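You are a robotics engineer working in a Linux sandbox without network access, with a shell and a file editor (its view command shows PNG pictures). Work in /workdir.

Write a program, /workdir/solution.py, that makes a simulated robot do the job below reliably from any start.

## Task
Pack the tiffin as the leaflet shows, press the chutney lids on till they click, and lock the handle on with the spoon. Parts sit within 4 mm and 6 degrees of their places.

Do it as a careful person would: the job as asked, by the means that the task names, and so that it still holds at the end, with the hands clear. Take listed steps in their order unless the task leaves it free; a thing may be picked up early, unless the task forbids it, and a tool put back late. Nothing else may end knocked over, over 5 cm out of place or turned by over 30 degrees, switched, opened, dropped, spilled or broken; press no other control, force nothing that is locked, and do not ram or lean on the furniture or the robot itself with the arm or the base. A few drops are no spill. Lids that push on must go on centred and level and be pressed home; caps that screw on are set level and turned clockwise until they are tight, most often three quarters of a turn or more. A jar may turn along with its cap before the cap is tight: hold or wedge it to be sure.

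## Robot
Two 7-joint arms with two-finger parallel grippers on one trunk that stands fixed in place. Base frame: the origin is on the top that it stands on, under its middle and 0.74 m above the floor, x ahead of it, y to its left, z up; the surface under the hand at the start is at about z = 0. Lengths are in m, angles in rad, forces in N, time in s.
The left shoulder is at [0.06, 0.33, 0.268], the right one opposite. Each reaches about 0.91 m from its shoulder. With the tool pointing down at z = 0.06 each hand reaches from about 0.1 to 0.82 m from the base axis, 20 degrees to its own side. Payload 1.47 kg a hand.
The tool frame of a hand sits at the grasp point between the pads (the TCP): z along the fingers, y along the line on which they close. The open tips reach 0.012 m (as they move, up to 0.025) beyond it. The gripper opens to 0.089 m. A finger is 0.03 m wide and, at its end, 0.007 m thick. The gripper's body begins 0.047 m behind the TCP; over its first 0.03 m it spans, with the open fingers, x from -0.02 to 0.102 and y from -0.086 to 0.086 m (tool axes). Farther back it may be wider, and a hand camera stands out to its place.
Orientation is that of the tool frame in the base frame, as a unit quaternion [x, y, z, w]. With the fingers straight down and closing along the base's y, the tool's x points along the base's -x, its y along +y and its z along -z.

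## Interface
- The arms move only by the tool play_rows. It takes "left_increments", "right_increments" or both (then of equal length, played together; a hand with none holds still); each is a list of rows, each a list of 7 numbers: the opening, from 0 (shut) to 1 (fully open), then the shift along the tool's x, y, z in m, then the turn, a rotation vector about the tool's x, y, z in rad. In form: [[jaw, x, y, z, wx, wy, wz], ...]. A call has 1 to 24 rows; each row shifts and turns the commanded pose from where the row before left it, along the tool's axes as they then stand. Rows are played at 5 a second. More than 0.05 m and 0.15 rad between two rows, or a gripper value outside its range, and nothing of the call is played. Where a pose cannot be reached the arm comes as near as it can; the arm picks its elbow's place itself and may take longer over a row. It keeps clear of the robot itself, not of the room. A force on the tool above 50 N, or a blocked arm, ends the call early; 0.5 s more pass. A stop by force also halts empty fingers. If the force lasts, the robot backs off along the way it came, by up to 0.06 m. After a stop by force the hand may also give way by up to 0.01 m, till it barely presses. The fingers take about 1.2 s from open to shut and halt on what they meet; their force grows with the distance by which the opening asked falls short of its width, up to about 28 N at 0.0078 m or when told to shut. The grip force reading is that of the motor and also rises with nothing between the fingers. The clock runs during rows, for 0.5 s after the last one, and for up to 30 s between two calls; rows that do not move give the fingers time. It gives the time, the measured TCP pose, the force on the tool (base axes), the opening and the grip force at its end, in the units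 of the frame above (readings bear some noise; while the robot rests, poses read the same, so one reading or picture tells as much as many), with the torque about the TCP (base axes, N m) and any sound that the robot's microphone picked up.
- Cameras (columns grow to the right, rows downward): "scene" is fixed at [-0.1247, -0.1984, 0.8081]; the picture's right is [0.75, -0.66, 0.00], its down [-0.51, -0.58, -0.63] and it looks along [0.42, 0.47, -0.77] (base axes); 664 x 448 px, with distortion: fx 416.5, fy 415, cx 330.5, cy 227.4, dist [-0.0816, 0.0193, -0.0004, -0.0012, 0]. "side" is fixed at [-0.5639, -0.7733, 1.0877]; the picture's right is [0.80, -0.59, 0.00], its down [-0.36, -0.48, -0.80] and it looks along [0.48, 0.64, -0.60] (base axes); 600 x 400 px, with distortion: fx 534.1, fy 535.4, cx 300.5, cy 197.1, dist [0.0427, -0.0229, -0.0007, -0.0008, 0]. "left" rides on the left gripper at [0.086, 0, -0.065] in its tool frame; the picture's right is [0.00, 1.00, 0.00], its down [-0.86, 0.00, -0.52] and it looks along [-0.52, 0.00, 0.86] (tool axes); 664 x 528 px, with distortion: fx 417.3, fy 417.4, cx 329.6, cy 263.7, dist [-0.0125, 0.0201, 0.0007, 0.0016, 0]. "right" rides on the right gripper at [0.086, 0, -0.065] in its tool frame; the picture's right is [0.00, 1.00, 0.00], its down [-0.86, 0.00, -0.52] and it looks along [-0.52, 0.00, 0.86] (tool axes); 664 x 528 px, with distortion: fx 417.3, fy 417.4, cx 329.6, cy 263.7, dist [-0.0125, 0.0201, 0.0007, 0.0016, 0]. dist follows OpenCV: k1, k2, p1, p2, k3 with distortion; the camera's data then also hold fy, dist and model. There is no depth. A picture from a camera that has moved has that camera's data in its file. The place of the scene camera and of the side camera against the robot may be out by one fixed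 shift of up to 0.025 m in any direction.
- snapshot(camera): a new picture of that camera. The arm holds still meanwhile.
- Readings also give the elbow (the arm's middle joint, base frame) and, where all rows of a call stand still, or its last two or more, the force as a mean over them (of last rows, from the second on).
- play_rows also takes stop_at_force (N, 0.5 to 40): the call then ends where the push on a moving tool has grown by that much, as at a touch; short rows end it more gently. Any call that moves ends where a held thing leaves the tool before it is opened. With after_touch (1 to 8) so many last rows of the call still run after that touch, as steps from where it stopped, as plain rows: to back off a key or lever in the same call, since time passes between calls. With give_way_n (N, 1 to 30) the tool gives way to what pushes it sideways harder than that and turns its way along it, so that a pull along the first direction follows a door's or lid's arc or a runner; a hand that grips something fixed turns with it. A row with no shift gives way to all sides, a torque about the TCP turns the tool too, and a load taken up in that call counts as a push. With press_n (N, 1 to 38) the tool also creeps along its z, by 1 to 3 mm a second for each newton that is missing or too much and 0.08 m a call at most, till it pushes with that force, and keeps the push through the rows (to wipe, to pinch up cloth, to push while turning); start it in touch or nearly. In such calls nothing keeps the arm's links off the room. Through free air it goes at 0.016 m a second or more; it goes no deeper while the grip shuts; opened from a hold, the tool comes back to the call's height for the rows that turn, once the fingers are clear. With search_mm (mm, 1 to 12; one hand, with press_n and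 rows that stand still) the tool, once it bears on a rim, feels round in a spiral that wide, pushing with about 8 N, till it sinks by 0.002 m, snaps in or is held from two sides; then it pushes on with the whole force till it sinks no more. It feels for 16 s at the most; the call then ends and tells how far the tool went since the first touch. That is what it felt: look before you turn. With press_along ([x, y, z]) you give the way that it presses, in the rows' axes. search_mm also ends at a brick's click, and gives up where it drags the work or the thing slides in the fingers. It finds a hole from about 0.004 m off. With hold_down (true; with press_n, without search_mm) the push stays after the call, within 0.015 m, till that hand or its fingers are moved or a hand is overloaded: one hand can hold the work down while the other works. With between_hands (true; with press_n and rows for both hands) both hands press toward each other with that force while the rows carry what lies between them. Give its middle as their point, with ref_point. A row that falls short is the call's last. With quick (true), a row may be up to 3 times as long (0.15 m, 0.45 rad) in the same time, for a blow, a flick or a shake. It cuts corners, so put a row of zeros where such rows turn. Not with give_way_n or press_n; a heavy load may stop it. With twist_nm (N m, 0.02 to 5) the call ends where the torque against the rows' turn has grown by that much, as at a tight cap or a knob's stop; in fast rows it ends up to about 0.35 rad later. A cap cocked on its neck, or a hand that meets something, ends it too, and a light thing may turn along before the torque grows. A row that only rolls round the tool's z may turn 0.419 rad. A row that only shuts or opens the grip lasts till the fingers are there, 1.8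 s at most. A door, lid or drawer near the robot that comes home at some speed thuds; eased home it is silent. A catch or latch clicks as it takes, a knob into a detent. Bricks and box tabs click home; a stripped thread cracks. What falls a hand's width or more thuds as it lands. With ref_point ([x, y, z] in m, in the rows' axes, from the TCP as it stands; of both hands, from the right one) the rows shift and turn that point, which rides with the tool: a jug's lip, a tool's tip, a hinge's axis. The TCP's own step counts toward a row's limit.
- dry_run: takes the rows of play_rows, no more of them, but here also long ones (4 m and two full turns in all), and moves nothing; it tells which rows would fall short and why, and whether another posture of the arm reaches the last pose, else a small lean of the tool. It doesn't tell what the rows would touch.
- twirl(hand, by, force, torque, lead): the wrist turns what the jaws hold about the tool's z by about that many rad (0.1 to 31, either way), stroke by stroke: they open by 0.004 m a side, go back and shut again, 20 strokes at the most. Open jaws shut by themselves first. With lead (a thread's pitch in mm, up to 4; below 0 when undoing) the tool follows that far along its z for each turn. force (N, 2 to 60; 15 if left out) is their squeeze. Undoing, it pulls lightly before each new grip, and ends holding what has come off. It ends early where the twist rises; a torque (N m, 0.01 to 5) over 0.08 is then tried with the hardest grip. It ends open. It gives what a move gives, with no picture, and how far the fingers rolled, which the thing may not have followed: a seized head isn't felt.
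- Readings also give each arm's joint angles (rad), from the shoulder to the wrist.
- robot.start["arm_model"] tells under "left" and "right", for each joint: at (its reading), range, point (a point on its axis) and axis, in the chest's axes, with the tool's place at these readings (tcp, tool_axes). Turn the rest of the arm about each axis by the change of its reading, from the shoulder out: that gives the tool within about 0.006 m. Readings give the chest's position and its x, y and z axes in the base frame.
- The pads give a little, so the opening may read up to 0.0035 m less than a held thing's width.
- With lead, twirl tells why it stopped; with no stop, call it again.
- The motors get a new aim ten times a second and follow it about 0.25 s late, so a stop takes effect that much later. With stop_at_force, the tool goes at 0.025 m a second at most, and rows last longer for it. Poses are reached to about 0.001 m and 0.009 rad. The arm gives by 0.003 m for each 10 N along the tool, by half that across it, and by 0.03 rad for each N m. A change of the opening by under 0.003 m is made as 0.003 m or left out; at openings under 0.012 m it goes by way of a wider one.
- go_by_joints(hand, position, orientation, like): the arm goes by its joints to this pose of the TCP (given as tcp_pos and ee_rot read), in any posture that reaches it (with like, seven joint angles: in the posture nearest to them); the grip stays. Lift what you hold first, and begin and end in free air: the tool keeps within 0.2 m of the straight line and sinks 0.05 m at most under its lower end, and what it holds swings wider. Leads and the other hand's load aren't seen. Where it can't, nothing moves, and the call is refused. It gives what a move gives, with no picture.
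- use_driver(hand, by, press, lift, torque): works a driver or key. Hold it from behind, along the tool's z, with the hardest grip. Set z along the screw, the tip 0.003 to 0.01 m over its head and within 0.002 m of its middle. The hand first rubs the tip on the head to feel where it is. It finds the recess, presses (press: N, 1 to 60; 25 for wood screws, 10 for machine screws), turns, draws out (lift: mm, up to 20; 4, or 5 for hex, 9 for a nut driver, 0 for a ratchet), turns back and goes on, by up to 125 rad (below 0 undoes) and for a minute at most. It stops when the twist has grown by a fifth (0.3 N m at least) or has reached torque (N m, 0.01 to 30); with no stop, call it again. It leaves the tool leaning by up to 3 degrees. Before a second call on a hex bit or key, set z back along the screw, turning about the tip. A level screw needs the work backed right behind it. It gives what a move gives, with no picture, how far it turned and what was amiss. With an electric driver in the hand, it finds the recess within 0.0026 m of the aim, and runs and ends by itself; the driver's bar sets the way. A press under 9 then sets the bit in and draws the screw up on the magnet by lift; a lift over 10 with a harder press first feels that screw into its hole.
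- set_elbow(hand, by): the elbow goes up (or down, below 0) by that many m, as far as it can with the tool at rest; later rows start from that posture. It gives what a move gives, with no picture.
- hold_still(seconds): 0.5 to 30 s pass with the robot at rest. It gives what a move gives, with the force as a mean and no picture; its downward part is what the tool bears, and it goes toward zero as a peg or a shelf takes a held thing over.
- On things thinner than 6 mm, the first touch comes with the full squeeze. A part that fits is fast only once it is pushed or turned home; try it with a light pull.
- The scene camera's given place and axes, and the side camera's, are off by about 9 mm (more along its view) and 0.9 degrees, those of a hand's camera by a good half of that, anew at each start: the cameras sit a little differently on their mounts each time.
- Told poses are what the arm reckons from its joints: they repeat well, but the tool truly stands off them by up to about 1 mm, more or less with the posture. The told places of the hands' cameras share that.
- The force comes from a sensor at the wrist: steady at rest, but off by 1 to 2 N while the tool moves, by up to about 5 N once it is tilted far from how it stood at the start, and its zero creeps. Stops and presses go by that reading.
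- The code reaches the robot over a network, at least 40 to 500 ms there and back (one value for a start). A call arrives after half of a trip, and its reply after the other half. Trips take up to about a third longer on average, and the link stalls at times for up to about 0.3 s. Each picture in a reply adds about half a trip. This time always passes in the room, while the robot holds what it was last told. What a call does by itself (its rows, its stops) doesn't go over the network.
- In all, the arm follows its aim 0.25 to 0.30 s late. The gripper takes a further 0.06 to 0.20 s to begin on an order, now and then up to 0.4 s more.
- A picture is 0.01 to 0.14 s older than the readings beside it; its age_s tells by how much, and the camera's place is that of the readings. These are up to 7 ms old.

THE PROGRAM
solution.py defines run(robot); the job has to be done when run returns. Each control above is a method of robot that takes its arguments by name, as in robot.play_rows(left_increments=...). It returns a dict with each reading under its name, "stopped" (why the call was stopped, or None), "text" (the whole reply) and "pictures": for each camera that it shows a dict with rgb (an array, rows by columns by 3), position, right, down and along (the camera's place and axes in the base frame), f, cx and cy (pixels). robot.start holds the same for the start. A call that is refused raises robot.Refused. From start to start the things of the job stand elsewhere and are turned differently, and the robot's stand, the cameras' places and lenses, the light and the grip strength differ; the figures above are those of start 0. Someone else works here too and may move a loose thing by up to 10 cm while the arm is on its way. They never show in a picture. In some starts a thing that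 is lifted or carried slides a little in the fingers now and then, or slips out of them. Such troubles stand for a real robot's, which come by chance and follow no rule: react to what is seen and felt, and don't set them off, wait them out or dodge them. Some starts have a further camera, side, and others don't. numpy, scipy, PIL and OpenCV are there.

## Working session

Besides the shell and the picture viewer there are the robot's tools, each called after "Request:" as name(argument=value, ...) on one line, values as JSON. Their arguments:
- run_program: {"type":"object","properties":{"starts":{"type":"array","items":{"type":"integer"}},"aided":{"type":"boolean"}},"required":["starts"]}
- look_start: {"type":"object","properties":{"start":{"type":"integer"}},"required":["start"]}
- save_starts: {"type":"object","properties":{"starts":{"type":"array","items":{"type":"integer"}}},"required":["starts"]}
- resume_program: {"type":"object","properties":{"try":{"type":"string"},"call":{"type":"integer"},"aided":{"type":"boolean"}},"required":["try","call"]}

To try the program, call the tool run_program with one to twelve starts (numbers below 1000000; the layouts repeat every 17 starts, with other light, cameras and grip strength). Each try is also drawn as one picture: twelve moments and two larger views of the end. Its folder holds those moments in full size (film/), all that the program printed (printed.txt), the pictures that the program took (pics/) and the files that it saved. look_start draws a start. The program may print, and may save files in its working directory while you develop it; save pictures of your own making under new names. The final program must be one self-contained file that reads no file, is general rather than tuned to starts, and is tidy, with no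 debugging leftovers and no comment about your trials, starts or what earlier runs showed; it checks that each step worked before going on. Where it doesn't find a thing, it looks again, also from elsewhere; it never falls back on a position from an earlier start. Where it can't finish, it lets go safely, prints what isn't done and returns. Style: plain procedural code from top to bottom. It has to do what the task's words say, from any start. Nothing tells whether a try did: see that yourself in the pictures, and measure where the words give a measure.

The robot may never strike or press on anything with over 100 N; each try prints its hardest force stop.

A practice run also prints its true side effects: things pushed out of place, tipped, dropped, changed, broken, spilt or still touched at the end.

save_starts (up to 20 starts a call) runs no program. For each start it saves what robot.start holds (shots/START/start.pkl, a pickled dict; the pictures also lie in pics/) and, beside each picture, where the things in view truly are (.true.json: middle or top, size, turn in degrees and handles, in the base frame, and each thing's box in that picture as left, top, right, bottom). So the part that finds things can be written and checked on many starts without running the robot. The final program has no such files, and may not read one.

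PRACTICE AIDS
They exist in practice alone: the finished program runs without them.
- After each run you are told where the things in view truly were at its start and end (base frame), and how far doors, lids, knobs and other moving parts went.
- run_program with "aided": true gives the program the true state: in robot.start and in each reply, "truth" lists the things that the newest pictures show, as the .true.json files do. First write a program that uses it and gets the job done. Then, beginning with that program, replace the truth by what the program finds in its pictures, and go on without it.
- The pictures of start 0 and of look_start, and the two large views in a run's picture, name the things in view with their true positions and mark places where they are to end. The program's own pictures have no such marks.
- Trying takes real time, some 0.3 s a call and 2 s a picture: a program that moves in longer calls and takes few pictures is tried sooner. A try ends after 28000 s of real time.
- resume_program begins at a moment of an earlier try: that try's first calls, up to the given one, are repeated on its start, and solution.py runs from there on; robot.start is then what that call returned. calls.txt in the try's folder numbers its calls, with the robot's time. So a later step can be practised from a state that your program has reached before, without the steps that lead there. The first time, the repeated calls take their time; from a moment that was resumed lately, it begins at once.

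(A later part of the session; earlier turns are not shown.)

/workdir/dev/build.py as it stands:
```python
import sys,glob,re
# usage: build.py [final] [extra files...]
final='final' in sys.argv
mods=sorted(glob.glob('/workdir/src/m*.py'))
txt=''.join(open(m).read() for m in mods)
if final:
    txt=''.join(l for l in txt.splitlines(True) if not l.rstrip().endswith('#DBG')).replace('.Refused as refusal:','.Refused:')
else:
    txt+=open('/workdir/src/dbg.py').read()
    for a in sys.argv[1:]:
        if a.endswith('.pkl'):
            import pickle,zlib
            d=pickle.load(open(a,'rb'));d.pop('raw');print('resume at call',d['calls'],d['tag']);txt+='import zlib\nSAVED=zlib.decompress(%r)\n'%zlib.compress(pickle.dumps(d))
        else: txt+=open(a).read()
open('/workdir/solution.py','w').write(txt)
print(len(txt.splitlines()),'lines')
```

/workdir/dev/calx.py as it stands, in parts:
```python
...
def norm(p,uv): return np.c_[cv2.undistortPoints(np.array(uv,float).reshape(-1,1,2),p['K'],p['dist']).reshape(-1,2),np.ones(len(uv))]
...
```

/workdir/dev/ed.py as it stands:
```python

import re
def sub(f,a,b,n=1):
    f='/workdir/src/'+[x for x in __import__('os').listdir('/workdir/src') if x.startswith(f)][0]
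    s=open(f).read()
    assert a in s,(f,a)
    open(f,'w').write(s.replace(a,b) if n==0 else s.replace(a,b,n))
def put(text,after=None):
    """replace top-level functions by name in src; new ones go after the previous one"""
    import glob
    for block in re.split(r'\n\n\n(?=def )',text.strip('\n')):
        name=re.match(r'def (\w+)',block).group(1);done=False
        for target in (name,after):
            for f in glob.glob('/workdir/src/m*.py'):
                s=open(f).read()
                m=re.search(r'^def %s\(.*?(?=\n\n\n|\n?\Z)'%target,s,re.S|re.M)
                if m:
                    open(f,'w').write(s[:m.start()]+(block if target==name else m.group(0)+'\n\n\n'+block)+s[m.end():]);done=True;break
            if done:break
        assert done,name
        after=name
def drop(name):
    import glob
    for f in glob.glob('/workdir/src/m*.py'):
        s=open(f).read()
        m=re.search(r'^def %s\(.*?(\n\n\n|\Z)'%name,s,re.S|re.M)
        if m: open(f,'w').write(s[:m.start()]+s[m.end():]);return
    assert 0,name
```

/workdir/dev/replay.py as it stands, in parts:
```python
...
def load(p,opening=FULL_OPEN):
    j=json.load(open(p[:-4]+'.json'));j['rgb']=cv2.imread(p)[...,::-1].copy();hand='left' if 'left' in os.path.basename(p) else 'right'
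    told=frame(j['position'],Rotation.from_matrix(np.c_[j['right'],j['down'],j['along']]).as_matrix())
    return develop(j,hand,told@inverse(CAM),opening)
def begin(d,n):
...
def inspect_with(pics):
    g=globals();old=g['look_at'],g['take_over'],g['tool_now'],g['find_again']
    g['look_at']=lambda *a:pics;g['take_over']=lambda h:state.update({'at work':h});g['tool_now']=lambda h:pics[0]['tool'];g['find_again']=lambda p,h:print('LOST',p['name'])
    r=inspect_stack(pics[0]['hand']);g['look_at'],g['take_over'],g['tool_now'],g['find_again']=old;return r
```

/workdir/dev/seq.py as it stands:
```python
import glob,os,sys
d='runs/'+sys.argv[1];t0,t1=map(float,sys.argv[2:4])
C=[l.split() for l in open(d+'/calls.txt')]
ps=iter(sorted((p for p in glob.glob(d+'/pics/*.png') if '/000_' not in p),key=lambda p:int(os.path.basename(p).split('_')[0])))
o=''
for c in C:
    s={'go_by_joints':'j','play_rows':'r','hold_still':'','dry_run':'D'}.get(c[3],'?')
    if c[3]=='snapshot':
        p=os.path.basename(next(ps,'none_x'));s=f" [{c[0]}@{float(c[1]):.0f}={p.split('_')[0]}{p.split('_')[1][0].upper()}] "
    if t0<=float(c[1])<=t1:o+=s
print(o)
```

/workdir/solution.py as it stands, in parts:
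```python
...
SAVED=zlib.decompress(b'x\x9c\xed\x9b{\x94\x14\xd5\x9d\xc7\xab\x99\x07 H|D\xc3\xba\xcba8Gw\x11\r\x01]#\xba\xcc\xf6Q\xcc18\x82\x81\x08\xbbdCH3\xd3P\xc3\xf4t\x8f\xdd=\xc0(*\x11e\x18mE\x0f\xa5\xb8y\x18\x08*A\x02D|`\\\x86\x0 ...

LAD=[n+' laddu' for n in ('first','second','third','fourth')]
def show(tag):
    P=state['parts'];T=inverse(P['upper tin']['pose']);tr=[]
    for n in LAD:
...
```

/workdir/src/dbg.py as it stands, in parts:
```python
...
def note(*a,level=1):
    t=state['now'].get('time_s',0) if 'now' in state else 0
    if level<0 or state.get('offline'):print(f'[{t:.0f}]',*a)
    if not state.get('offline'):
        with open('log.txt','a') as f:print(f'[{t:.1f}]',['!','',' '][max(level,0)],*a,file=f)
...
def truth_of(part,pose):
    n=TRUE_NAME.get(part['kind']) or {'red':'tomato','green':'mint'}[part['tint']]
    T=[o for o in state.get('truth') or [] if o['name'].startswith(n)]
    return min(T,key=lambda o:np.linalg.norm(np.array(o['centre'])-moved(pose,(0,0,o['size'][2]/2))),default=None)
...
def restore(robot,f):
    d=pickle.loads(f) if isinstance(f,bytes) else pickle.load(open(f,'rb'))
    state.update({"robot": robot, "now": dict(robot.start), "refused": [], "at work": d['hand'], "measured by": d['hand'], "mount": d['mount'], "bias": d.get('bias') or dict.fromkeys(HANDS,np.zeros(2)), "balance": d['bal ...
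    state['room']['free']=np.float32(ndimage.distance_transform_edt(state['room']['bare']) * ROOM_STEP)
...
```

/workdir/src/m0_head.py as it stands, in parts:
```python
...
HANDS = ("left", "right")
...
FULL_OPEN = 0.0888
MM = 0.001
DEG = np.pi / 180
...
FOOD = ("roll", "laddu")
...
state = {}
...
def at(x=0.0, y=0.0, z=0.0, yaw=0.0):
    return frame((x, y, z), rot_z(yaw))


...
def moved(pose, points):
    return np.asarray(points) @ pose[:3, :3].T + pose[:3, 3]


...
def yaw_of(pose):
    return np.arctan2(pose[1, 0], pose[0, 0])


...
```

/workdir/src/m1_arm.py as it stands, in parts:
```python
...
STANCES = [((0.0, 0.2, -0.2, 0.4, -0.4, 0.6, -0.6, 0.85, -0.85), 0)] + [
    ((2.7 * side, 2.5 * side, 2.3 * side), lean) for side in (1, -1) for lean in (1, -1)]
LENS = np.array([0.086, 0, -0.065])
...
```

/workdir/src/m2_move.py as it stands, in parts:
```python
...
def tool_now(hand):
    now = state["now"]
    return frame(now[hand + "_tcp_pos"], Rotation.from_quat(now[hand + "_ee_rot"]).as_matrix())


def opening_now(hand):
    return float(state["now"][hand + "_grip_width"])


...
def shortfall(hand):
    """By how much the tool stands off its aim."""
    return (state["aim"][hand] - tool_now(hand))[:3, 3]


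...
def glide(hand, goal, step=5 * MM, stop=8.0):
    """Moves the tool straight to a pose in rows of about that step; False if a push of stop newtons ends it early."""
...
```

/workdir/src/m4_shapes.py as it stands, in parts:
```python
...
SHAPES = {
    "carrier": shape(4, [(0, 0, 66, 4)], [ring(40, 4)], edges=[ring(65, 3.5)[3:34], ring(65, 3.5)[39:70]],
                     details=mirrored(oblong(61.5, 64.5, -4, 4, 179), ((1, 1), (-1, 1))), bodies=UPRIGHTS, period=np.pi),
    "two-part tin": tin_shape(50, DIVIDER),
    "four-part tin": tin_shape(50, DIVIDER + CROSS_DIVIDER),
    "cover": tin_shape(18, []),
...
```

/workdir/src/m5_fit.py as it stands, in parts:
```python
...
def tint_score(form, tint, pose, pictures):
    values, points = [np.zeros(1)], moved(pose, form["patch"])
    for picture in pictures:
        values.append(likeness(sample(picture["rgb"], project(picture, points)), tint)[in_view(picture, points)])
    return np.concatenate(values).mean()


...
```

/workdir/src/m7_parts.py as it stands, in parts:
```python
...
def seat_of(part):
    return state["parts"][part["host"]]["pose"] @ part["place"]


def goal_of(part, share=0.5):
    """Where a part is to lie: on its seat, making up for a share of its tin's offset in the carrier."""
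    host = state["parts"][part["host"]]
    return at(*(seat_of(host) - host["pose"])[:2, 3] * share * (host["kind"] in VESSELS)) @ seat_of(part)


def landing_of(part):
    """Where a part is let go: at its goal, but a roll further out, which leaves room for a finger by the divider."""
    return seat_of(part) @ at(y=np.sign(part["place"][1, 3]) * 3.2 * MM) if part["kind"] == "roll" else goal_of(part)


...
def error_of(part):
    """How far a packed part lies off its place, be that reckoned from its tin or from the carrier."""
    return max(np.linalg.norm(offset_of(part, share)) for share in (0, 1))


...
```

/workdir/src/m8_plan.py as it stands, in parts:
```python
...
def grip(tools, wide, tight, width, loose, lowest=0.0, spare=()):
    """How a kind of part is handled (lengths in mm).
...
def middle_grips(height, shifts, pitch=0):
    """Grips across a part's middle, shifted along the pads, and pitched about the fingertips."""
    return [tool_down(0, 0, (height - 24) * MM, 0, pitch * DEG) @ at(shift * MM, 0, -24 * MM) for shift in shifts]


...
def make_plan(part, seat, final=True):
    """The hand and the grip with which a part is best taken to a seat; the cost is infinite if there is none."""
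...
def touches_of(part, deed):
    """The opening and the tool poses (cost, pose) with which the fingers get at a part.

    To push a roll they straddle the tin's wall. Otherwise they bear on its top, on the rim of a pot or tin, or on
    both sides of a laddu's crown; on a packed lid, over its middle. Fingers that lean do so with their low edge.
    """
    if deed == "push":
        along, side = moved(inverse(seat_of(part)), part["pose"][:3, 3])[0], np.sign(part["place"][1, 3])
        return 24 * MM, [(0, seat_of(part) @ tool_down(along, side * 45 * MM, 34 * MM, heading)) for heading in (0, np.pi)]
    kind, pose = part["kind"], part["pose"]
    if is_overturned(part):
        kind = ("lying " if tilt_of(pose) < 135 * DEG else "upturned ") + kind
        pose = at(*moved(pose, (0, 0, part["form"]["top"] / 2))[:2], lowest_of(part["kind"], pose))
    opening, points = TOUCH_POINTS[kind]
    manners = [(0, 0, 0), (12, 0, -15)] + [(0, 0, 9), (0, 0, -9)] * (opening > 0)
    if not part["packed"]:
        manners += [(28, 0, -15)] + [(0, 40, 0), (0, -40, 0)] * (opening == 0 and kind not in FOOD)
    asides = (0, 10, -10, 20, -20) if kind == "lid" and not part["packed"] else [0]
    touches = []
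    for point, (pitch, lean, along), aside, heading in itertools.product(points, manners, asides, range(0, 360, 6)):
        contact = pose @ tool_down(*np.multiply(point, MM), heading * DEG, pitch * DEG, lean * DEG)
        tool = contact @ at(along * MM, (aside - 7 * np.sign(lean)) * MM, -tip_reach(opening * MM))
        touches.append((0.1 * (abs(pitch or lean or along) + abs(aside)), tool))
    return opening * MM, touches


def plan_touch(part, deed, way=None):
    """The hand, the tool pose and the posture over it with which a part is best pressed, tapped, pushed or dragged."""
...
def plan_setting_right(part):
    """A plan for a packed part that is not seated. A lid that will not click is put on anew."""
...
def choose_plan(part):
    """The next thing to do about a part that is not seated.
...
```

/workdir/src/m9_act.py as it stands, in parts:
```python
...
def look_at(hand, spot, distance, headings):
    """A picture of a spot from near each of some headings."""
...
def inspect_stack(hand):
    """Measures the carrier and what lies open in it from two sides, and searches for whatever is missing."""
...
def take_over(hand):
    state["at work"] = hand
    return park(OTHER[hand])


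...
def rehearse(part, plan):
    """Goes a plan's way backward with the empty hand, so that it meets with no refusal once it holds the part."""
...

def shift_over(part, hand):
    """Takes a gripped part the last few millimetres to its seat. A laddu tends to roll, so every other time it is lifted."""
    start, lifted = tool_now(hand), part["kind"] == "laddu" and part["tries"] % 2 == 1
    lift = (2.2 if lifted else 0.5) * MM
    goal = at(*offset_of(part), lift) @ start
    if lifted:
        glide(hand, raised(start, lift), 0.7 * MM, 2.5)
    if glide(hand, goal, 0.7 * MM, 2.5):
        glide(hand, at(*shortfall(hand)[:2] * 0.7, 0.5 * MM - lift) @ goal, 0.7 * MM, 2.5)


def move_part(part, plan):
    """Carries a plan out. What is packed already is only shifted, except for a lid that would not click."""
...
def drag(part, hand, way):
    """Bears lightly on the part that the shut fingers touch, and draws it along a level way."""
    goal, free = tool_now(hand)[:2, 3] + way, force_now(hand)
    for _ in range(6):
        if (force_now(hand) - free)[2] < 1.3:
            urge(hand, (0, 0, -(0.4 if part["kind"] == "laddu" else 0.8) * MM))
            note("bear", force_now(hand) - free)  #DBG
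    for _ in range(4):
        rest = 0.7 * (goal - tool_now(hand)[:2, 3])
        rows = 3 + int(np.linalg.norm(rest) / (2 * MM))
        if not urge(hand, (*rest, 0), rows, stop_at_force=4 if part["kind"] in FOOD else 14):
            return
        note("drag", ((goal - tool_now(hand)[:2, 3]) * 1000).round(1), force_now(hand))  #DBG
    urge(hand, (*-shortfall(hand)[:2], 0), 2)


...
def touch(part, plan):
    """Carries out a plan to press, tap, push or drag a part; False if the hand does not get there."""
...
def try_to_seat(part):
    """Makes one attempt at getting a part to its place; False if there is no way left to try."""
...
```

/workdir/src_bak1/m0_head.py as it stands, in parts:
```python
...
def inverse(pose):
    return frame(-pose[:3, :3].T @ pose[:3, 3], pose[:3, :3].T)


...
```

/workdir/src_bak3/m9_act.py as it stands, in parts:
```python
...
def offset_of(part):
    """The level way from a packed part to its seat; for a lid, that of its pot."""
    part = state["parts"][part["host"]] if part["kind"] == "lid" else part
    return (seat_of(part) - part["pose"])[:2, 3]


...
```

```bash
cd /workdir; grep -n -A18 "^def try_to_seat" src/m9_act.py | cut -c1-220; grep -n -A14 "^def plan_setting_right" src/m8_plan.py | cut -c1-200; grep -n "laddu" src/m8_plan.py src/m9_act.py | cut -c1-150
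cat > dev/t_rolls.py <<'EOF'
exec(open('dev/replay.py').read())
d='runs/083_start'+sys.argv[1];x,y,w=map(float,sys.argv[2:5]);ps=begin(d,30);P=state['parts']
P['carrier']['pose']=at(x*MM,y*MM,0,w*DEG)
for n in list(P)[1:4]:
    P[n].update(pose=seat_of(P[n]),packed=True,fast=True)
C=[l.split() for l in open(d+'/calls.txt')];S=[i for i,c in enumerate(C) if c[3]=='snapshot'];L=list(P)[2:4]
for k in range(30,len(S)-1):
    between=[c[3] for c in C[S[k]+1:S[k+1]]]
    if 'play_rows' in between or 'dry_run' in between or ps[k][-8:]!=ps[k+1][-8:] or float(C[S[k]][1])>1100:continue
    pics=[load(p,.03) for p in ps[k:k+2]]
    seen=[tint_score(SHAPES['roll'],'yellow',P[n]['pose'],pics)>.3 for n in L]
    if not any(seen):continue
    for n,s in zip(L,seen):P[n].update(packed=s,lost=False)
    if not inspect_with(pics):continue
    T=inverse(P['lower tin']['pose'])
    print('%5.0f'%float(C[S[k]][1]),pics[0]['hand'][0],' | '.join('%5.1f %5.1f e%.1f'%(*((T@P[n]['pose'])[:2,3]*1000),error_of(P[n])*1000) if s else ' '*16 for n,s in zip(L,seen)),' tin',((inverse(P['carrier']['pose'])@P['lower tin']['pose'])[:3,3]*1000).round(1),'c',(P['carrier']['pose'][:2,3]*1000).round(1))
    for n in L:P[n].update(lost=False)
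EOF
export OLD=1 OMP_NUM_THREADS=1 OPENBLAS_NUM_THREADS=1
python3 dev/t_rolls.py 117 241 299 115 > /tmp/r117 2>&1 & python3 dev/t_rolls.py 119 256 364 -88 > /tmp/r119 2>&1; wait; cat /tmp/r117 /tmp/r119; python3 dev/seq.py 083_start121 140 520; python3 dev/seq.py 083_start119 140 1000
```

```text
523:def try_to_seat(part):
524-    """Makes one attempt at getting a part to its place; False if there is no way left to try."""
525-    for _ in range(20):
526-        plan = choose_plan(part)
527-        note("plan", part["name"], round(plan["cost"], 1), plan.get("hand"), plan.get("over_part"), plan.get("over_seat"), plan.get("spot") is not None)  #DBG
528-        if plan["cost"] == np.inf:
529-            break
530-        if state["measured by"] != plan["hand"] and plan["spot"] is None:
531-            if not inspect_stack(plan["hand"]):
532-                break
533-        elif "low" in plan:
534-            if take_over(plan["hand"]) and touch(part, plan):
535-                return True
536-        elif take_over(plan["hand"]) and rehearse(part, plan):
537-            state["heard"] = []
538-            move_part(part, plan)
539-            return True
540-    return False
541-
241:def plan_setting_right(part):
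242-    """A plan for a packed part that is not seated. A lid that will not click is put on anew."""
243-    if part["kind"] == "roll":
244-        along, outward = moved(inverse(goal_of(part)), part["pose"][:3, 3])[:2] * np.sign(part["place"][1, 3])
245-        plan = plan_touch(part, "push") if abs(along) < outward < 10 * MM and part["tries"] % 3 else {"cost": np.inf}
246-        return plan if plan["cost"] < np.inf else plan_touch(part, "drag", offset_of(part))
247-    if part["kind"] == "lid" and (part["fast"] or part["tries"] <= 3):
248-        return plan_touch(part, "drag" if part["fast"] else "press", offset_of(part))
249-    plan = make_plan(part, landing_of(part))
250-    return plan_touch(part, "drag", offset_of(part)) if plan["cost"] == np.inf and part["kind"] in ("pot", "laddu") else plan
251-
252-
253-def gaps_round(part, pose):
254-    """How much room a part in some pose has toward each of the other parts."""
255-    level = posts_of(part["kind"], pose)[:, [0, 1, 3, 2]] * (1, 1, 0, 1)
src/m8_plan.py:49:    "laddu": grip(middle_grips(36, (8, -8, 10, -10)), 48, 30, 30.7, 36, 44.2, leaning_grips(4.5)),
src/m8_plan.py:50:    "packed laddu": grip(middle_grips(44.2, (6, -6, 10, -10)), 32.3, 27, 27, 32.3),
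src/m8_plan.py:58:TOUCH_POINTS = {"roll": (0, [(0, 0, 22)]), "laddu": (22, [(0, 0, 24)]), "pot": (27, [(0, 0, 28)]), "lid": (0, [(0, 0, 10)]),
src/m8_plan.py:65:PLAY_IN_GRIP = {"tin": (2, 1, 1, 1, 2, 1), "laddu": (2, 1, 1, 0, 0, 0), "roll": (2, 1, 1, 0, 2, 1),
src/m8_plan.py:144:        if part["packed"] and part["kind"] == "laddu":
src/m8_plan.py:202:    both sides of a laddu's crown; on a packed lid, over its middle. Fingers that lean do so with their low edge.
src/m8_plan.py:229:    rolling = way / np.linalg.norm(way) if part["kind"] == "laddu" else np.zeros(2)
src/m8_plan.py:250:    return plan_touch(part, "drag", offset_of(part)) if plan["cost"] == np.inf and part["kind"] in ("pot", "laddu") else plan
src/m9_act.py:241:def pick_up_steadied(laddu, plan):
src/m9_act.py:242:    """Picks a laddu up, having let it go just over its plate a few times first.
src/m9_act.py:247:    laddu["pose"] = raised(laddu["pose"], min(RESTS_AT["laddu"] - laddu["pose"][2, 3], 0))
src/m9_act.py:249:        before = laddu["pose"]
src/m9_act.py:251:            glide(hand, raised(state["aim"][hand], drop_of(laddu, plan["tool"])))
src/m9_act.py:252:        if not pick_up(laddu, plan):
src/m9_act.py:254:        if releases >= 3 and apart(before, laddu["pose"]) < 4.3 * MM:
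src/m9_act.py:255:            plan["seat_turn"] = plan["seat_turn"] @ at(y=-0.85 * (inverse(before) @ laddu["pose"])[1, 3])
src/m9_act.py:408:    """Takes a gripped part the last few millimetres to its seat. A laddu tends to roll, so every other time it is lifted."""
src/m9_act.py:409:    start, lifted = tool_now(hand), part["kind"] == "laddu" and part["tries"] % 2 == 1
src/m9_act.py:422:    rolls_on = part["kind"] == "laddu" and plan["spot"] is None and part["pose"][2, 3] < 0.01
src/m9_act.py:467:            urge(hand, (0, 0, -(0.4 if part["kind"] == "laddu" else 0.8) * MM))
src/m9_act.py:618:    """Has any laddu that rests unsteadily roll over before the cover hides it, and then sets it right."""
found True
  427 r                  |  -0.9 -22.3 e3.4  tin [-0.7  1.5  4. ] c [241.  296.5]
  443 l                  |  -1.5 -22.4 e3.8  tin [-0.5  1.5  4.4] c [241.7 297.1]
  485 l                  |  -1.5 -20.5 e2.1  tin [-0.5  1.4  4.2] c [241.6 297. ]
  506 r                  |  -1.1 -20.0 e1.9  tin [-0.7  1.6  4. ] c [241.1 296.5]
  536 l                  |  -1.6 -20.4 e2.1  tin [-0.5  1.4  4.5] c [241.6 297.2]
  624 l   0.7  21.5 e2.6 |  -1.5 -20.3 e2.6  tin [-0.6 -0.   4.6] c [241.4 296.9]
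  648 r   0.7  21.8 e2.8 |  -1.0 -19.9 e2.0  tin [-0.7  0.1  4. ] c [241.  296.6]
  709 r  -0.8  21.0 e2.4 |  -1.5 -19.3 e2.3  tin [-0.8 -0.1  3.9] c [240.7 296.4]
  785 r  -0.3  20.3 e1.4 |  -1.5 -19.4 e2.1  tin [-0.1 -0.9  4. ] c [240.6 296.3]
  806 l  -0.4  20.5 e1.5 |  -1.6 -20.3 e2.8  tin [-0.  -1.   4.5] c [241.6 297. ]
found True
  420 l  -1.5  21.3 e2.7 |                   tin [ 0.2 -1.3  4.5] c [252.8 363.4]
  463 l  -1.6  18.6 e2.3 |                   tin [-0.1 -1.3  4.6] c [253.8 364.1]
  557 l  -1.5  18.5 e2.7 |  -0.6 -22.3 e4.4  tin [-0.7 -0.9  5. ] c [253.3 363.9]
  610 l  -1.6  18.5 e2.7 |   0.8 -21.9 e3.9  tin [-0.7 -0.9  5. ] c [253.6 364. ]
  658 l  -1.5  18.6 e2.6 |   0.5 -21.8 e3.7  tin [-0.7 -0.9  4.7] c [253.8 364. ]
  701 l  -1.6  18.6 e2.7 |   0.5 -21.7 e3.6  tin [-0.8 -0.9  4.5] c [253.6 364. ]
  748 l  -1.5  18.6 e2.5 |   0.6 -21.4 e3.2  tin [-0.6 -0.8  4.5] c [253.8 364. ]
  791 l  -1.6  18.6 e2.6 |   0.9 -21.5 e3.4  tin [-0.7 -0.8  4.6] c [253.5 364.1]
  838 l  -1.6  18.5 e2.8 |   0.8 -21.5 e3.2  tin [-0.9 -0.8  4.5] c [253.7 364.1]
  883 l  -1.6  18.6 e2.8 |   1.0 -21.1 e2.8  tin [-0.9 -0.7  4.5] c [253.5 363.9]
  928 l  -0.1  18.7 e1.3 |   1.0 -21.1 e2.8  tin [-0.7 -0.7  4.6] c [253.7 364. ]
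j [91@156=110R] j [94@163=114R] j [97@167=117R] jjj [102@209=123L] j [105@215=127L] j [108@217=130L] j [111@221=133L] j [114@228=137L] j [117@232=140L] j [120@239=143L] j [123@245=147L] jrjjjDjjjjDr [137@262=162L] rrrrr [144@273=170L] rjjjjr [152@283=179L] rrrrrrrrrrrrrrrrrr [172@350=203L] rrrj [178@365=209L] j [181@370=213L] rjjDjDrr [191@389=223L] rrrrr [198@399=231L] rrrjr [205@412=239L] rrr [210@421=244L] rrrrrrrrj [221@442=256L] j [224@447=259L] jjjj [230@461=266R] j [233@467=269R] jrjDrrrrrrrrjj [249@506=286R] j [252@512=290R] jrjDjD
j [93@163=113R] j [96@170=116R] jjj [101@176=122R] jjjj [107@218=129L] j [110@223=133L] jrjDjDrr [120@240=144L] rrrrr [127@250=152L] rrjr [133@264=159L] rrrrrrrrrrrrrrrrrr [153@330=183L] rrrj [159@344=189L] j [162@349=193L] rjjjDjjDrr [174@368=206L] rrrrr [181@378=213L] rrjjr [188@391=221L] rrr [193@399=226L] rrrrrrrrj [204@420=238L] jj [208@426=242L] rjjDrrrrrrrrj [223@463=259L] j [226@468=262L] rjjjjjjjjjDjjDrr [244@500=283L] rrrrr [251@510=290L] rrrjjr [259@526=299L] rrr [264@534=304L] rrrrrrrrjjj [277@557=318L] jj [281@564=322L] rjjDrrrrrrrrrrrrrrrj [303@610=346L] j [306@616=349L] jDrrrrrrrrrrrrrrrj [326@658=370L] j [329@663=373L] jDrrrrrrrrrrrj [345@701=390L] j [348@706=393L] jDrrrrrrrrrrrrrrrj [368@748=415L] j [371@753=418L] jDrrrrrrrrrrrrj [388@791=436L] j [391@796=439L] jDrrrrrrrrrrrrrrrj [411@838=460L] j [414@843=463L] jDrrrrrrrrrrrrrj [432@883=482L] j [435@888=485L] jDrrrrrrrrrrrrrrj [454@928=505L] j [457@933=508L] rjDjDrr [466@955=517L] rrrrr [473@966=524L] rrjr [479@983=531L] rrrrr
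```

View /workdir/runs/083_start121/film.png

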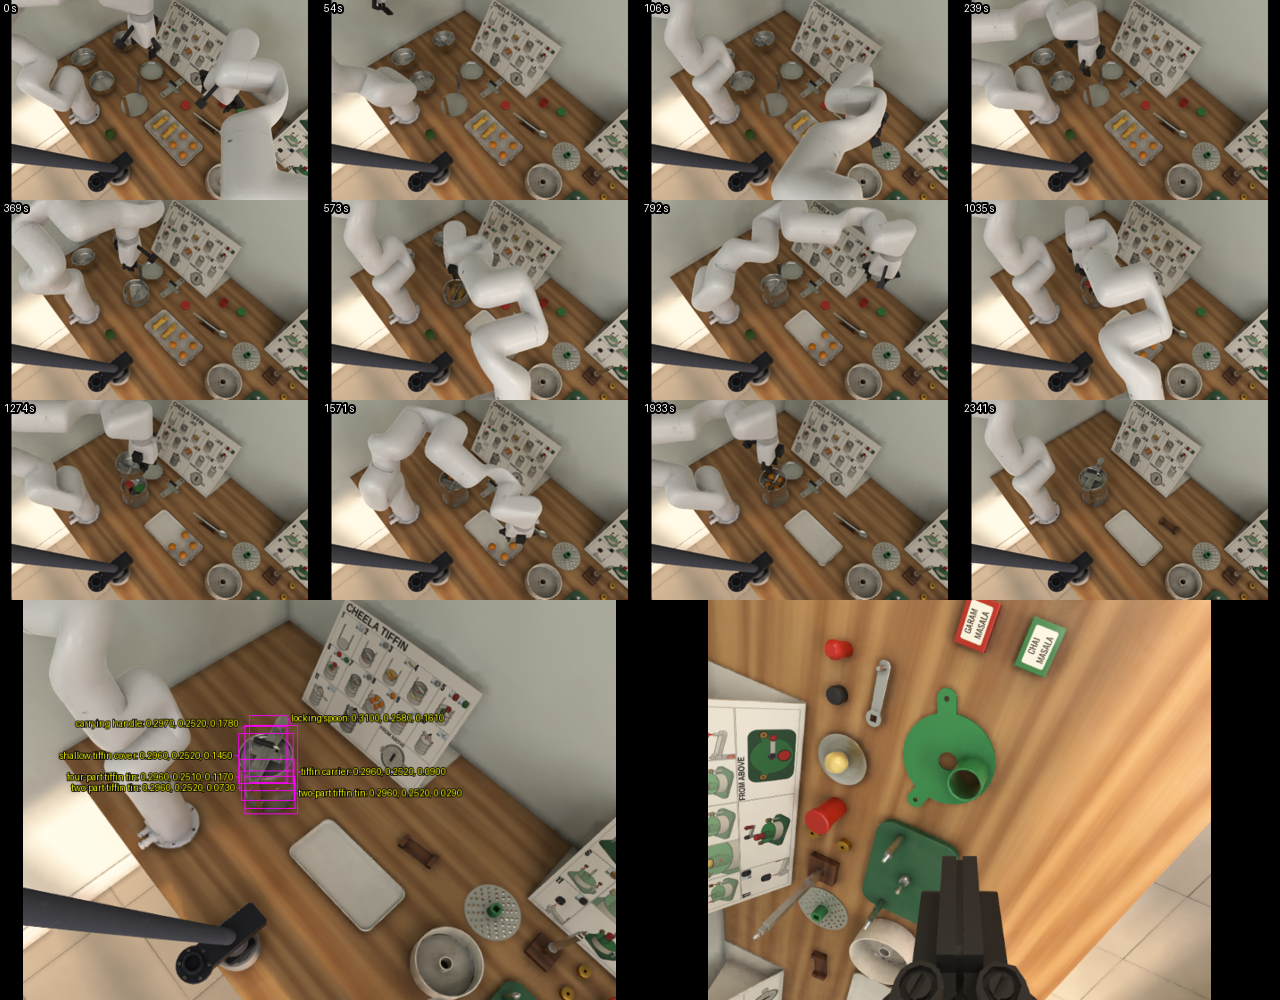

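```bash
cd /workdir; sed -n 138,150p src/m8_plan.py; sed -n 196,238p src/m8_plan.py; cat > /tmp/e.py <<'EOF'
exec(open('dev/ed.py').read())
sub('m8','''    "packed laddu": grip(middle_grips(44.2, (6, -6, 10, -10)), 32.3, 27, 27, 32.3),\n''','')
sub('m8','''TOUCH_POINTS = {"roll": (0, [(0, 0, 22)]), "laddu": (22, [(0, 0, 24)]), "pot": (27, [(0, 0, 28)]), "lid": (0, [(0, 0, 10)]),''',
'''TOUCH_POINTS = {"roll": (15, [(0, 0, 20)]), "laddu": (15, [(0, 0, 27)]), "pot": (27, [(0, 0, 28)]), "lid": (0, [(0, 0, 10)]),''')
sub('m8','''        if part["packed"] and part["kind"] == "laddu":
            cost += 400 * abs(low[:3, 0] @ (seat_of(part) - part["pose"])[:3, 3])
''','')
sub('m8',"both sides of a laddu's crown;","both sides of the food's crown;")
sub('m8',"(opening == 0 and kind not in FOOD)","(opening == 0)")
sub('m8','''    rolling = way / np.linalg.norm(way) if part["kind"] == "laddu" else np.zeros(2)
''','''    # Dragged food rolls instead of sliding, unless one fingertip stands ahead of its crown and one behind.
    rolling = np.zeros(2)
    if deed == "drag" and part["kind"] in FOOD:
        rolling = 2 * part["pose"][:2, 1] if part["kind"] == "roll" else way / np.linalg.norm(way)
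''')
put('''def plan_setting_right(part):
    """A plan for a packed part that is not seated. A lid that will not click is put on anew."""
    plan = {"cost": np.inf}
    if part["kind"] == "roll":
        along, outward = moved(inverse(goal_of(part)), part["pose"][:3, 3])[:2] * np.sign(part["place"][1, 3])
        if abs(along) < outward < 10 * MM and part["tries"] % 3:
            plan = plan_touch(part, "push")
    elif part["kind"] == "lid" and not part["fast"]:
        return plan_touch(part, "press") if part["tries"] <= 3 else make_plan(part, landing_of(part))
    elif part["kind"] == "spoon":
        return make_plan(part, landing_of(part))
    elif part["kind"] == "pot":
        plan = make_plan(part, landing_of(part))
    return plan if plan["cost"] < np.inf else plan_touch(part, "drag", offset_of(part))''')
put('''def shift_over(part, hand):
    """Takes a gripped part the last few millimetres to its seat."""
    goal = at(*offset_of(part), 0.5 * MM) @ tool_now(hand)
    if glide(hand, goal, 0.7 * MM, 2.5):
        glide(hand, at(*shortfall(hand)[:2] * 0.7) @ goal, 0.7 * MM, 2.5)''')
put('''def try_to_seat(part):
    """Makes one attempt at getting a part to its place; False if there is no way left to try.

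    The hand that is to act measures the stack first. After its first measuring the plan is made anew.
    """
    measured = []
    for _ in range(20):
        plan = choose_plan(part)
        note("plan", part["name"], round(plan["cost"], 1), plan.get("hand"), plan.get("deed"), plan.get("over_part"), plan.get("over_seat"), plan.get("spot") is not None)  #DBG
        if plan["cost"] == np.inf:
            break
        hand = plan["hand"]
        if state["measured by"] != hand and plan["spot"] is None:
            if not inspect_stack(hand):
                break
            if hand not in measured:
                measured.append(hand)
                continue
        if "low" in plan:
            if take_over(hand) and touch(part, plan):
                return True
        elif take_over(hand) and rehearse(part, plan):
            state["heard"] = []
            move_part(part, plan)
            return True
    return False''')
sub('m9','"""Bears lightly on the part that the shut fingers touch,','"""Bears lightly on the part that the fingertips touch,')
EOF
python3 /tmp/e.py; grep -n -A9 "^def is_seated" src/m9_act.py
cat > /tmp/mk.py <<'EOF'
import os;os.environ['OLD']='1'
exec(open('dev/replay.py').read())
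import pickle
d='runs/083_start119';ps=begin(d,30);P=state['parts'];P['carrier']['pose']=at(.2535,.364,0,-89*DEG)
for n in list(P)[1:4]:P[n].update(pose=seat_of(P[n]),packed=True,fast=True)
print(inspect_with([load(f'{d}/pics/{x}_left.png',.03) for x in (318,322)]),[error_of(P[n]) for n in list(P)[1:4]])
s=state
d=dict(raw=None,truth=None,hand='left',tag='119',mount=s['mount'],bias=s['bias'],balance=s['balance'],room={k:v for k,v in s['room'].items() if k!='free'},parts={n:{k:v for k,v in q.items() if k!='form'} for n,q in s['parts'].items()},calls=281,jaw=s['jaw'],parked=s['parked'],aims={})
pickle.dump(d,open('/workdir/dev/s119.pkl','wb'))
EOF
python3 /tmp/mk.py
cat > dev/x_119.py <<'EOF'

def run(robot):
    restore(robot,SAVED);h='left';state['aim']={k:tool_now(k) for k in HANDS};state['calls']=0
    state['jaw']={k:min(opening_now(k),FULL_OPEN) for k in HANDS};P=state['parts']
    globals()['preference']=lambda hand,stance:9*(hand!='left')+1.5*(stance!=STANCES[0])
    own=look_at(h,moved(P['carrier']['pose'],(0,0,.07)),.255,np.array([0,90,180,-90])*DEG)
    terms = np.vstack([np.c_[np.eye(3, 2), picture["tool"][:3, :3]] for picture in own])
    spans = np.concatenate([picture["told"][:3, 3] - moved(picture["tool"], LENS) for picture in own])
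    state['bias'][h]=np.linalg.lstsq(terms, spans, rcond=0.05)[0][:2];print('bias',state['bias'][h])
    inspect_stack(h);inspect_stack(h)
    L=[P['second roll'],P['first roll']];home=[p['place'].copy() for p in L];rng=np.random.default_rng(2)
    def rel(p):
        q=inverse(P['lower tin']['pose'])@p['pose'];return np.r_[q[:2,3]*1000,(yaw_of(q)/DEG+90)%180-90]
    for i in range(14):
        k=i%2;p=L[k]
        while i:
            p['place']=at(rng.uniform(-2,2)*MM,np.sign(home[k][1,3])*rng.uniform(-1,3.5)*MM)@home[k]
            if 2.2*MM<np.linalg.norm(offset_of(p))<4*MM:break
        a=rel(p);way=offset_of(p);R=P['lower tin']['pose'][:2,:2].T;w=R@way*1000
        plan=plan_touch(p,'drag',way)
        if plan['cost']==np.inf:note('no plan',a,w,level=-1);continue
        ang=np.degrees(np.arcsin(abs(plan['low'][:2,0]@p['pose'][:2,1])))
        ok=touch(p,plan);inspect_stack(h);b=rel(p);o=truth_of(p,p['pose'])
        note(f"{a.round(1)} want {w.round(1)} got {(b-a).round(1)} miss {np.linalg.norm((b-a)[:2]-w):.1f} ang {ang:.0f} cost {plan['cost']:.1f} t{o and o['tilt']} {ok}",level=-1)
EOF
python3 dev/build.py dev/s119.pkl dev/x_119.py
```

```text
    shoulders = np.array([(*place, 0.125) for place in SHOULDER.values()])
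    if gap_between(part_balls(part["name"], raised(part["pose"], lifts[1][0])), shoulders) < 0:
        lifts.pop()
    for turn in turns_of(part, (5 if part["packed"] else 15) * DEG):
        low = part["pose"] @ turn @ tool
        cost = crowding(moved(low, points), (part["name"],))
        if part["packed"] and part["kind"] == "laddu":
            cost += 400 * abs(low[:3, 0] @ (seat_of(part) - part["pose"])[:3, 3])
        options += [(cost + more, turn, [raised(low, lift), low]) for lift, more in lifts]
    return options


def place_options(part, tool, seat, final):


def touches_of(part, deed):
    """The opening and the tool poses (cost, pose) with which the fingers get at a part.

    To push a roll they straddle the tin's wall. Otherwise they bear on its top, on the rim of a pot or tin, or on
    both sides of a laddu's crown; on a packed lid, over its middle. Fingers that lean do so with their low edge.
    """
    if deed == "push":
        along, side = moved(inverse(seat_of(part)), part["pose"][:3, 3])[0], np.sign(part["place"][1, 3])
        return 24 * MM, [(0, seat_of(part) @ tool_down(along, side * 45 * MM, 34 * MM, heading)) for heading in (0, np.pi)]
    kind, pose = part["kind"], part["pose"]
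    if is_overturned(part):
        kind = ("lying " if tilt_of(pose) < 135 * DEG else "upturned ") + kind
        pose = at(*moved(pose, (0, 0, part["form"]["top"] / 2))[:2], lowest_of(part["kind"], pose))
    opening, points = TOUCH_POINTS[kind]
    manners = [(0, 0, 0), (12, 0, -15)] + [(0, 0, 9), (0, 0, -9)] * (opening > 0)
    if not part["packed"]:
        manners += [(28, 0, -15)] + [(0, 40, 0), (0, -40, 0)] * (opening == 0 and kind not in FOOD)
    asides = (0, 10, -10, 20, -20) if kind == "lid" and not part["packed"] else [0]
    touches = []
    for point, (pitch, lean, along), aside, heading in itertools.product(points, manners, asides, range(0, 360, 6)):
        contact = pose @ tool_down(*np.multiply(point, MM), heading * DEG, pitch * DEG, lean * DEG)
        tool = contact @ at(along * MM, (aside - 7 * np.sign(lean)) * MM, -tip_reach(opening * MM))
        touches.append((0.1 * (abs(pitch or lean or along) + abs(aside)), tool))
    return opening * MM, touches


def plan_touch(part, deed, way=None):
    """The hand, the tool pose and the posture over it with which a part is best pressed, tapped, pushed or dragged."""
    (opening, touches), best = touches_of(part, deed), {"cost": np.inf}
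    ignore = [part["name"]] + [part["host"]] * (part["packed"] and (part["kind"] == "lid" or deed == "push"))
    points = hand_points(opening)
    rolling = way / np.linalg.norm(way) if part["kind"] == "laddu" else np.zeros(2)
    options = [(cost + crowding(moved(low, points), ignore) + 6 * (low[:2, 0] @ rolling) ** 2, low,
                [raised(low, UPRIGHT_TOP + 0.04 - low[2, 3]), low]) for cost, low in touches]
    for stance, hand in itertools.product(STANCES, HANDS):
        bias = 2 * preference(hand, stance)
        cost, low, joints = best_approach(hand, stance, options, hand_balls(opening), (), best["cost"] - bias)
        if cost + bias < best["cost"]:
            best = {"cost": cost + bias, "hand": hand, "deed": deed, "wide": opening, "low": low, "way": way,
                    "over_part": joints, "spot": None}
    return best
510:def is_seated(part):
511-    """Whether a part is packed and needs no setting right; the more often that was tried, the more is let pass."""
512-    if not (part["packed"] and part["fast"]):
513-        return False
514-    lidded = part["name"] in [other["host"] for other in open_parts()]
515-    movable = part["kind"] in FOOD + ("pot", "lid", "spoon") and not lidded
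516-    return not movable or error_of(part) < (2.3 + 0.12 * part["tries"]) * MM
517-
518-
519-def try_to_seat(part):
found True
True [np.float64(0.0011538805059863337), np.float64(0.002662068518336133), np.float64(0.004351732751546295)]
resume at call 281 119
2348 lines
```

Request:
resume_program(try="083_start119", call=281, aided=true)

```text
start 119: the program ran to its end; ended at 1354 s after 390 calls; force stops 0; side effects: none; picture: runs/086_start119/film.png
truly, at the start (base frame, m): tiffin carrier middle [0.254, 0.364, 0.09], turned -90.0 degrees; two-part tiffin tin middle [0.098, 0.518, 0.025], turned 175.0 degrees; two-part tiffin tin middle [0.176, 0.673, 0.025], turned -169.0 degrees; four-part tiffin tin middle [0.386, 0.739, 0.025], turned 137.0 degrees; shallow tiffin cover middle [0.396, 0.47, 0.009], turned -89.0 degrees; carrying handle middle [0.411, 0.322, 0.025], turned -2.0 degrees; locking spoon middle [0.45, 0.132, 0.019], turned -87.0 degrees; cheela roll middle [0.236, 0.238, 0.015], turned -4.0 degrees; cheela roll middle [0.234, 0.178, 0.015], turned 1.0 degrees; laddu middle [0.2, 0.121, 0.019], turned 88.0 degrees; laddu middle [0.197, 0.059, 0.019], turned 158.0 degrees; laddu middle [0.262, 0.118, 0.019], turned -132.0 degrees; laddu middle [0.259, 0.056, 0.019], turned -62.0 degrees; mint chutney pot middle [0.124, -0.072, 0.014], turned -138.0 degrees; tomato chutney pot middle [0.381, 0.17, 0.014], turned 24.0 degrees; chutney pot lid middle [0.628, 0.04, 0.005], turned 91.0 degrees
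truly, at the end (base frame, m): tiffin carrier middle [0.253, 0.364, 0.09], turned -89.0 degrees; two-part tiffin tin middle [0.253, 0.365, 0.029], turned 90.0 degrees; two-part tiffin tin middle [0.176, 0.673, 0.025], turned -169.0 degrees; four-part tiffin tin middle [0.386, 0.739, 0.025], turned 137.0 degrees; shallow tiffin cover middle [0.396, 0.47, 0.009], turned -89.0 degrees; carrying handle middle [0.411, 0.322, 0.025], turned -2.0 degrees; locking spoon middle [0.45, 0.132, 0.019], turned -87.0 degrees; cheela roll middle [0.235, 0.365, 0.021], turned -87.0 degrees; cheela roll middle [0.272, 0.364, 0.021], turned 89.0 degrees; laddu middle [0.2, 0.121, 0.019], turned 88.0 degrees; laddu middle [0.197, 0.059, 0.019], turned 158.0 degrees; laddu middle [0.262, 0.118, 0.019], turned -132.0 degrees; laddu middle [0.259, 0.056, 0.019], turned -62.0 degrees; mint chutney pot middle [0.124, -0.072, 0.014], turned -138.0 degrees; tomato chutney pot middle [0.381, 0.17, 0.014], turned 24.0 degrees; chutney pot lid middle [0.628, 0.04, 0.005], turned 91.0 degrees
bias [-0.0001 -0.0006]
[660] [ -1.  -22.    0.8] want [1.1 3.5] got [0.  1.4 0. ] miss 2.3 ang 0 cost 4.2 t0 True
[710] [-1.5 18.4 -0.4] want [2.9 0.4] got [1.7 0.1 0. ] miss 1.3 ang 6 cost 2.9 t0 True
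[770] [ -1.  -20.6   1.1] want [-0.3  2.6] got [-0.1  1.8  0.1] miss 0.9 ang 0 cost 4.4 t0 True
[818] [ 0.2 18.4 -0.2] want [-0.9  2.6] got [-0.1  0.1 -0. ] miss 2.7 ang 6 cost 2.9 t0 True
[876] [ -0.9 -19.    1.3] want [ 3.1 -2. ] got [ 2.1 -0.8  0.5] miss 1.6 ang 0 cost 4.4 t0 True
[923] [ 0.  18.3 -0.3] want [-0.6  2.2] got [-0.   0.5 -0.1] miss 1.8 ang 6 cost 2.9 t0 True
[977] [  1.1 -19.8   1.9] want [-1.7 -2.2] got [-0.2 -0.4  0.3] miss 2.4 ang 0 cost 4.5 t0 True
[1029] [-0.2 18.5 -0.4] want [0.1 2.8] got [-0.3  0.2  0.3] miss 2.6 ang 6 cost 2.9 t0 True
[1086] [  1.1 -20.1   2.5] want [-2.6  1.8] got [-1.2  1.4 -0.5] miss 1.5 ang 0 cost 4.5 t0 True
[1137] [-0.3 18.5 -0.3] want [-0.5  3.5] got [ 0.1  0.7 -0.6] miss 2.8 ang 6 cost 2.9 t0 True
[1194] [ -0.  -18.8   2.1] want [ 1.3 -3.1] got [ 0.5 -1.   0.5] miss 2.2 ang 0 cost 4.4 t0 True
[1246] [-0.3 19.  -0.9] want [2.3 0.9] got [ 0.8 -1.1 -0.1] miss 2.5 ang 6 cost 2.9 t0 True
[1303] [  0.6 -19.9   2.7] want [-1.7  1.7] got [-1.1  1.6 -0.5] miss 0.6 ang 0 cost 4.4 t0 True
[1354] [ 0.5 17.8 -0.9] want [0.8 2.1] got [1.  0.6 0.4] miss 1.6 ang 6 cost 2.9 t0 True
```

```bash
cd /workdir; grep -E "bear|drag|glide stop|said|want" runs/086_start119/log.txt | cut -c1-150 | sed -n 1,48p
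```

```text
[634.9]  said play_rows stopped in row 14 (left hand): the force on the tool changed by as much as was asked; the commanded pose now lies on the row's
[634.9]  glide stop [-0.4  0.4  4.9] [-0.3  0.  -0.4]
[635.7]  bear [-0.2  0.1  0.1]
[636.6]  bear [-0.2  0.1  0.8]
[637.4]  bear [-0.2  0.   1.8]
[639.0]  said play_rows stopped in row 4 (left hand): the force on the tool changed by as much as was asked; the commanded pose now lies on the row's 
[659.9] ! [ -1.  -22.    0.8] want [1.1 3.5] got [0.  1.4 0. ] miss 2.3 ang 0 cost 4.2 t0 True
[685.4]  said play_rows stopped in row 12 (left hand): the force on the tool changed by as much as was asked; the commanded pose now lies on the row's
[685.4]  glide stop [0.3 0.9 4.6] [ 0.  -0.3 -0.1]
[686.2]  bear [ 0.   0.1 -0.1]
[687.1]  bear [-0.3  0.1  1.2]
[687.9]  bear [-0.2 -0.1  3.3]
[689.1]  drag [ 0.5 -1.2] [-0.1  0.4  0.6]
[690.4]  drag [-0.3  0.1] [0.1 0.5 1.4]
[691.6]  drag [0.  0.2] [-0.3  0.3  1.5]
[692.8]  drag [0.  0.2] [-0.4  0.   1.5]
[710.3] ! [-1.5 18.4 -0.4] want [2.9 0.4] got [1.7 0.1 0. ] miss 1.3 ang 6 cost 2.9 t0 True
[736.0]  said play_rows stopped in row 11 (left hand): the force on the tool changed by as much as was asked; the commanded pose now lies on the row's
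[736.0]  glide stop [0.2 0.4 5.4] [-0.3  0.1  0. ]
[736.9]  bear [-0.2  0.   0. ]
[737.7]  bear [-0.1  0.   0.7]
[738.5]  bear [-0.2 -0.4  0.8]
[739.4]  bear [-0.5 -0.5  2.2]
[740.6]  drag [0.8 0.7] [-1.   0.   2.1]
[741.8]  drag [0.  0.1] [-0.8 -0.9  2.6]
[743.0]  drag [0. 0.] [-0.6 -0.5  2.2]
[744.2]  drag [0. 0.] [-0.6 -0.4  2.1]
[769.6] ! [ -1.  -20.6   1.1] want [-0.3  2.6] got [-0.1  1.8  0.1] miss 0.9 ang 0 cost 4.4 t0 True
[796.9]  said play_rows stopped in row 12 (left hand): the force on the tool changed by as much as was asked; the commanded pose now lies on the row's
[796.9]  glide stop [-0.5  0.9  5.5] [-0.1 -0.3 -0.1]
[797.8]  bear [0.2 0.5 0.5]
[798.6]  bear [0.  0.4 0.5]
[799.4]  bear [0.  0.3 1.1]
[800.2]  bear [0.1 1.3 2.4]
[801.8]  said play_rows stopped in row 3 (left hand): the force on the tool changed by as much as was asked; the commanded pose now lies on the row's 
[818.3] ! [ 0.2 18.4 -0.2] want [-0.9  2.6] got [-0.1  0.1 -0. ] miss 2.7 ang 6 cost 2.9 t0 True
[846.1]  said play_rows stopped in row 17 (left hand): the force on the tool changed by as much as was asked; the commanded pose now lies on the row's
[846.1]  glide stop [-0.5  0.3  4.1] [-0.2  0.1  0.1]
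[847.0]  bear [-0.1  0.2  0.1]
[847.8]  bear [-0.2  0.1  0.6]
[848.6]  bear [-0.1  0.1  1.3]
[849.4]  bear [-0.2 -0.2  1.6]
[850.9]  drag [-0.5 -0.8] [0.2 0.6 1.5]
[852.1]  drag [-0.2 -0.3] [0.3 1.1 2.2]
[853.3]  drag [-0.1 -0.1] [0.3 0.5 2.3]
[854.5]  drag [-0.1 -0.1] [0.3 0.2 2.2]
[876.5] ! [ -0.9 -19.    1.3] want [ 3.1 -2. ] got [ 2.1 -0.8  0.5] miss 1.6 ang 0 cost 4.4 t0 True
[902.3]  said play_rows stopped in row 12 (left hand): the force on the tool changed by as much as was asked; the commanded pose now lies on the row's
```

```bash
cd /workdir; python3 - <<'EOF'
s=open('dev/x_119.py').read()
s=s.replace("for i in range(14):","TOUCH_POINTS['roll']=(20,[(0,0,18.5)])\n    for i in range(12):")
s=s.replace("""        while i:
            p['place']=at(rng.uniform(-2,2)*MM,np.sign(home[k][1,3])*rng.uniform(-1,3.5)*MM)@home[k]
            if 2.2*MM<np.linalg.norm(offset_of(p))<4*MM:break
""","""        p['place']=at(0,np.sign(home[k][1,3])*3.2*MM*(abs(rel(p)[1])<20.3))@home[k]
""")
open('dev/x_119.py','w').write(s)
EOF
python3 dev/build.py dev/s119.pkl dev/x_119.py
```

```text
resume at call 281 119
2347 lines
```

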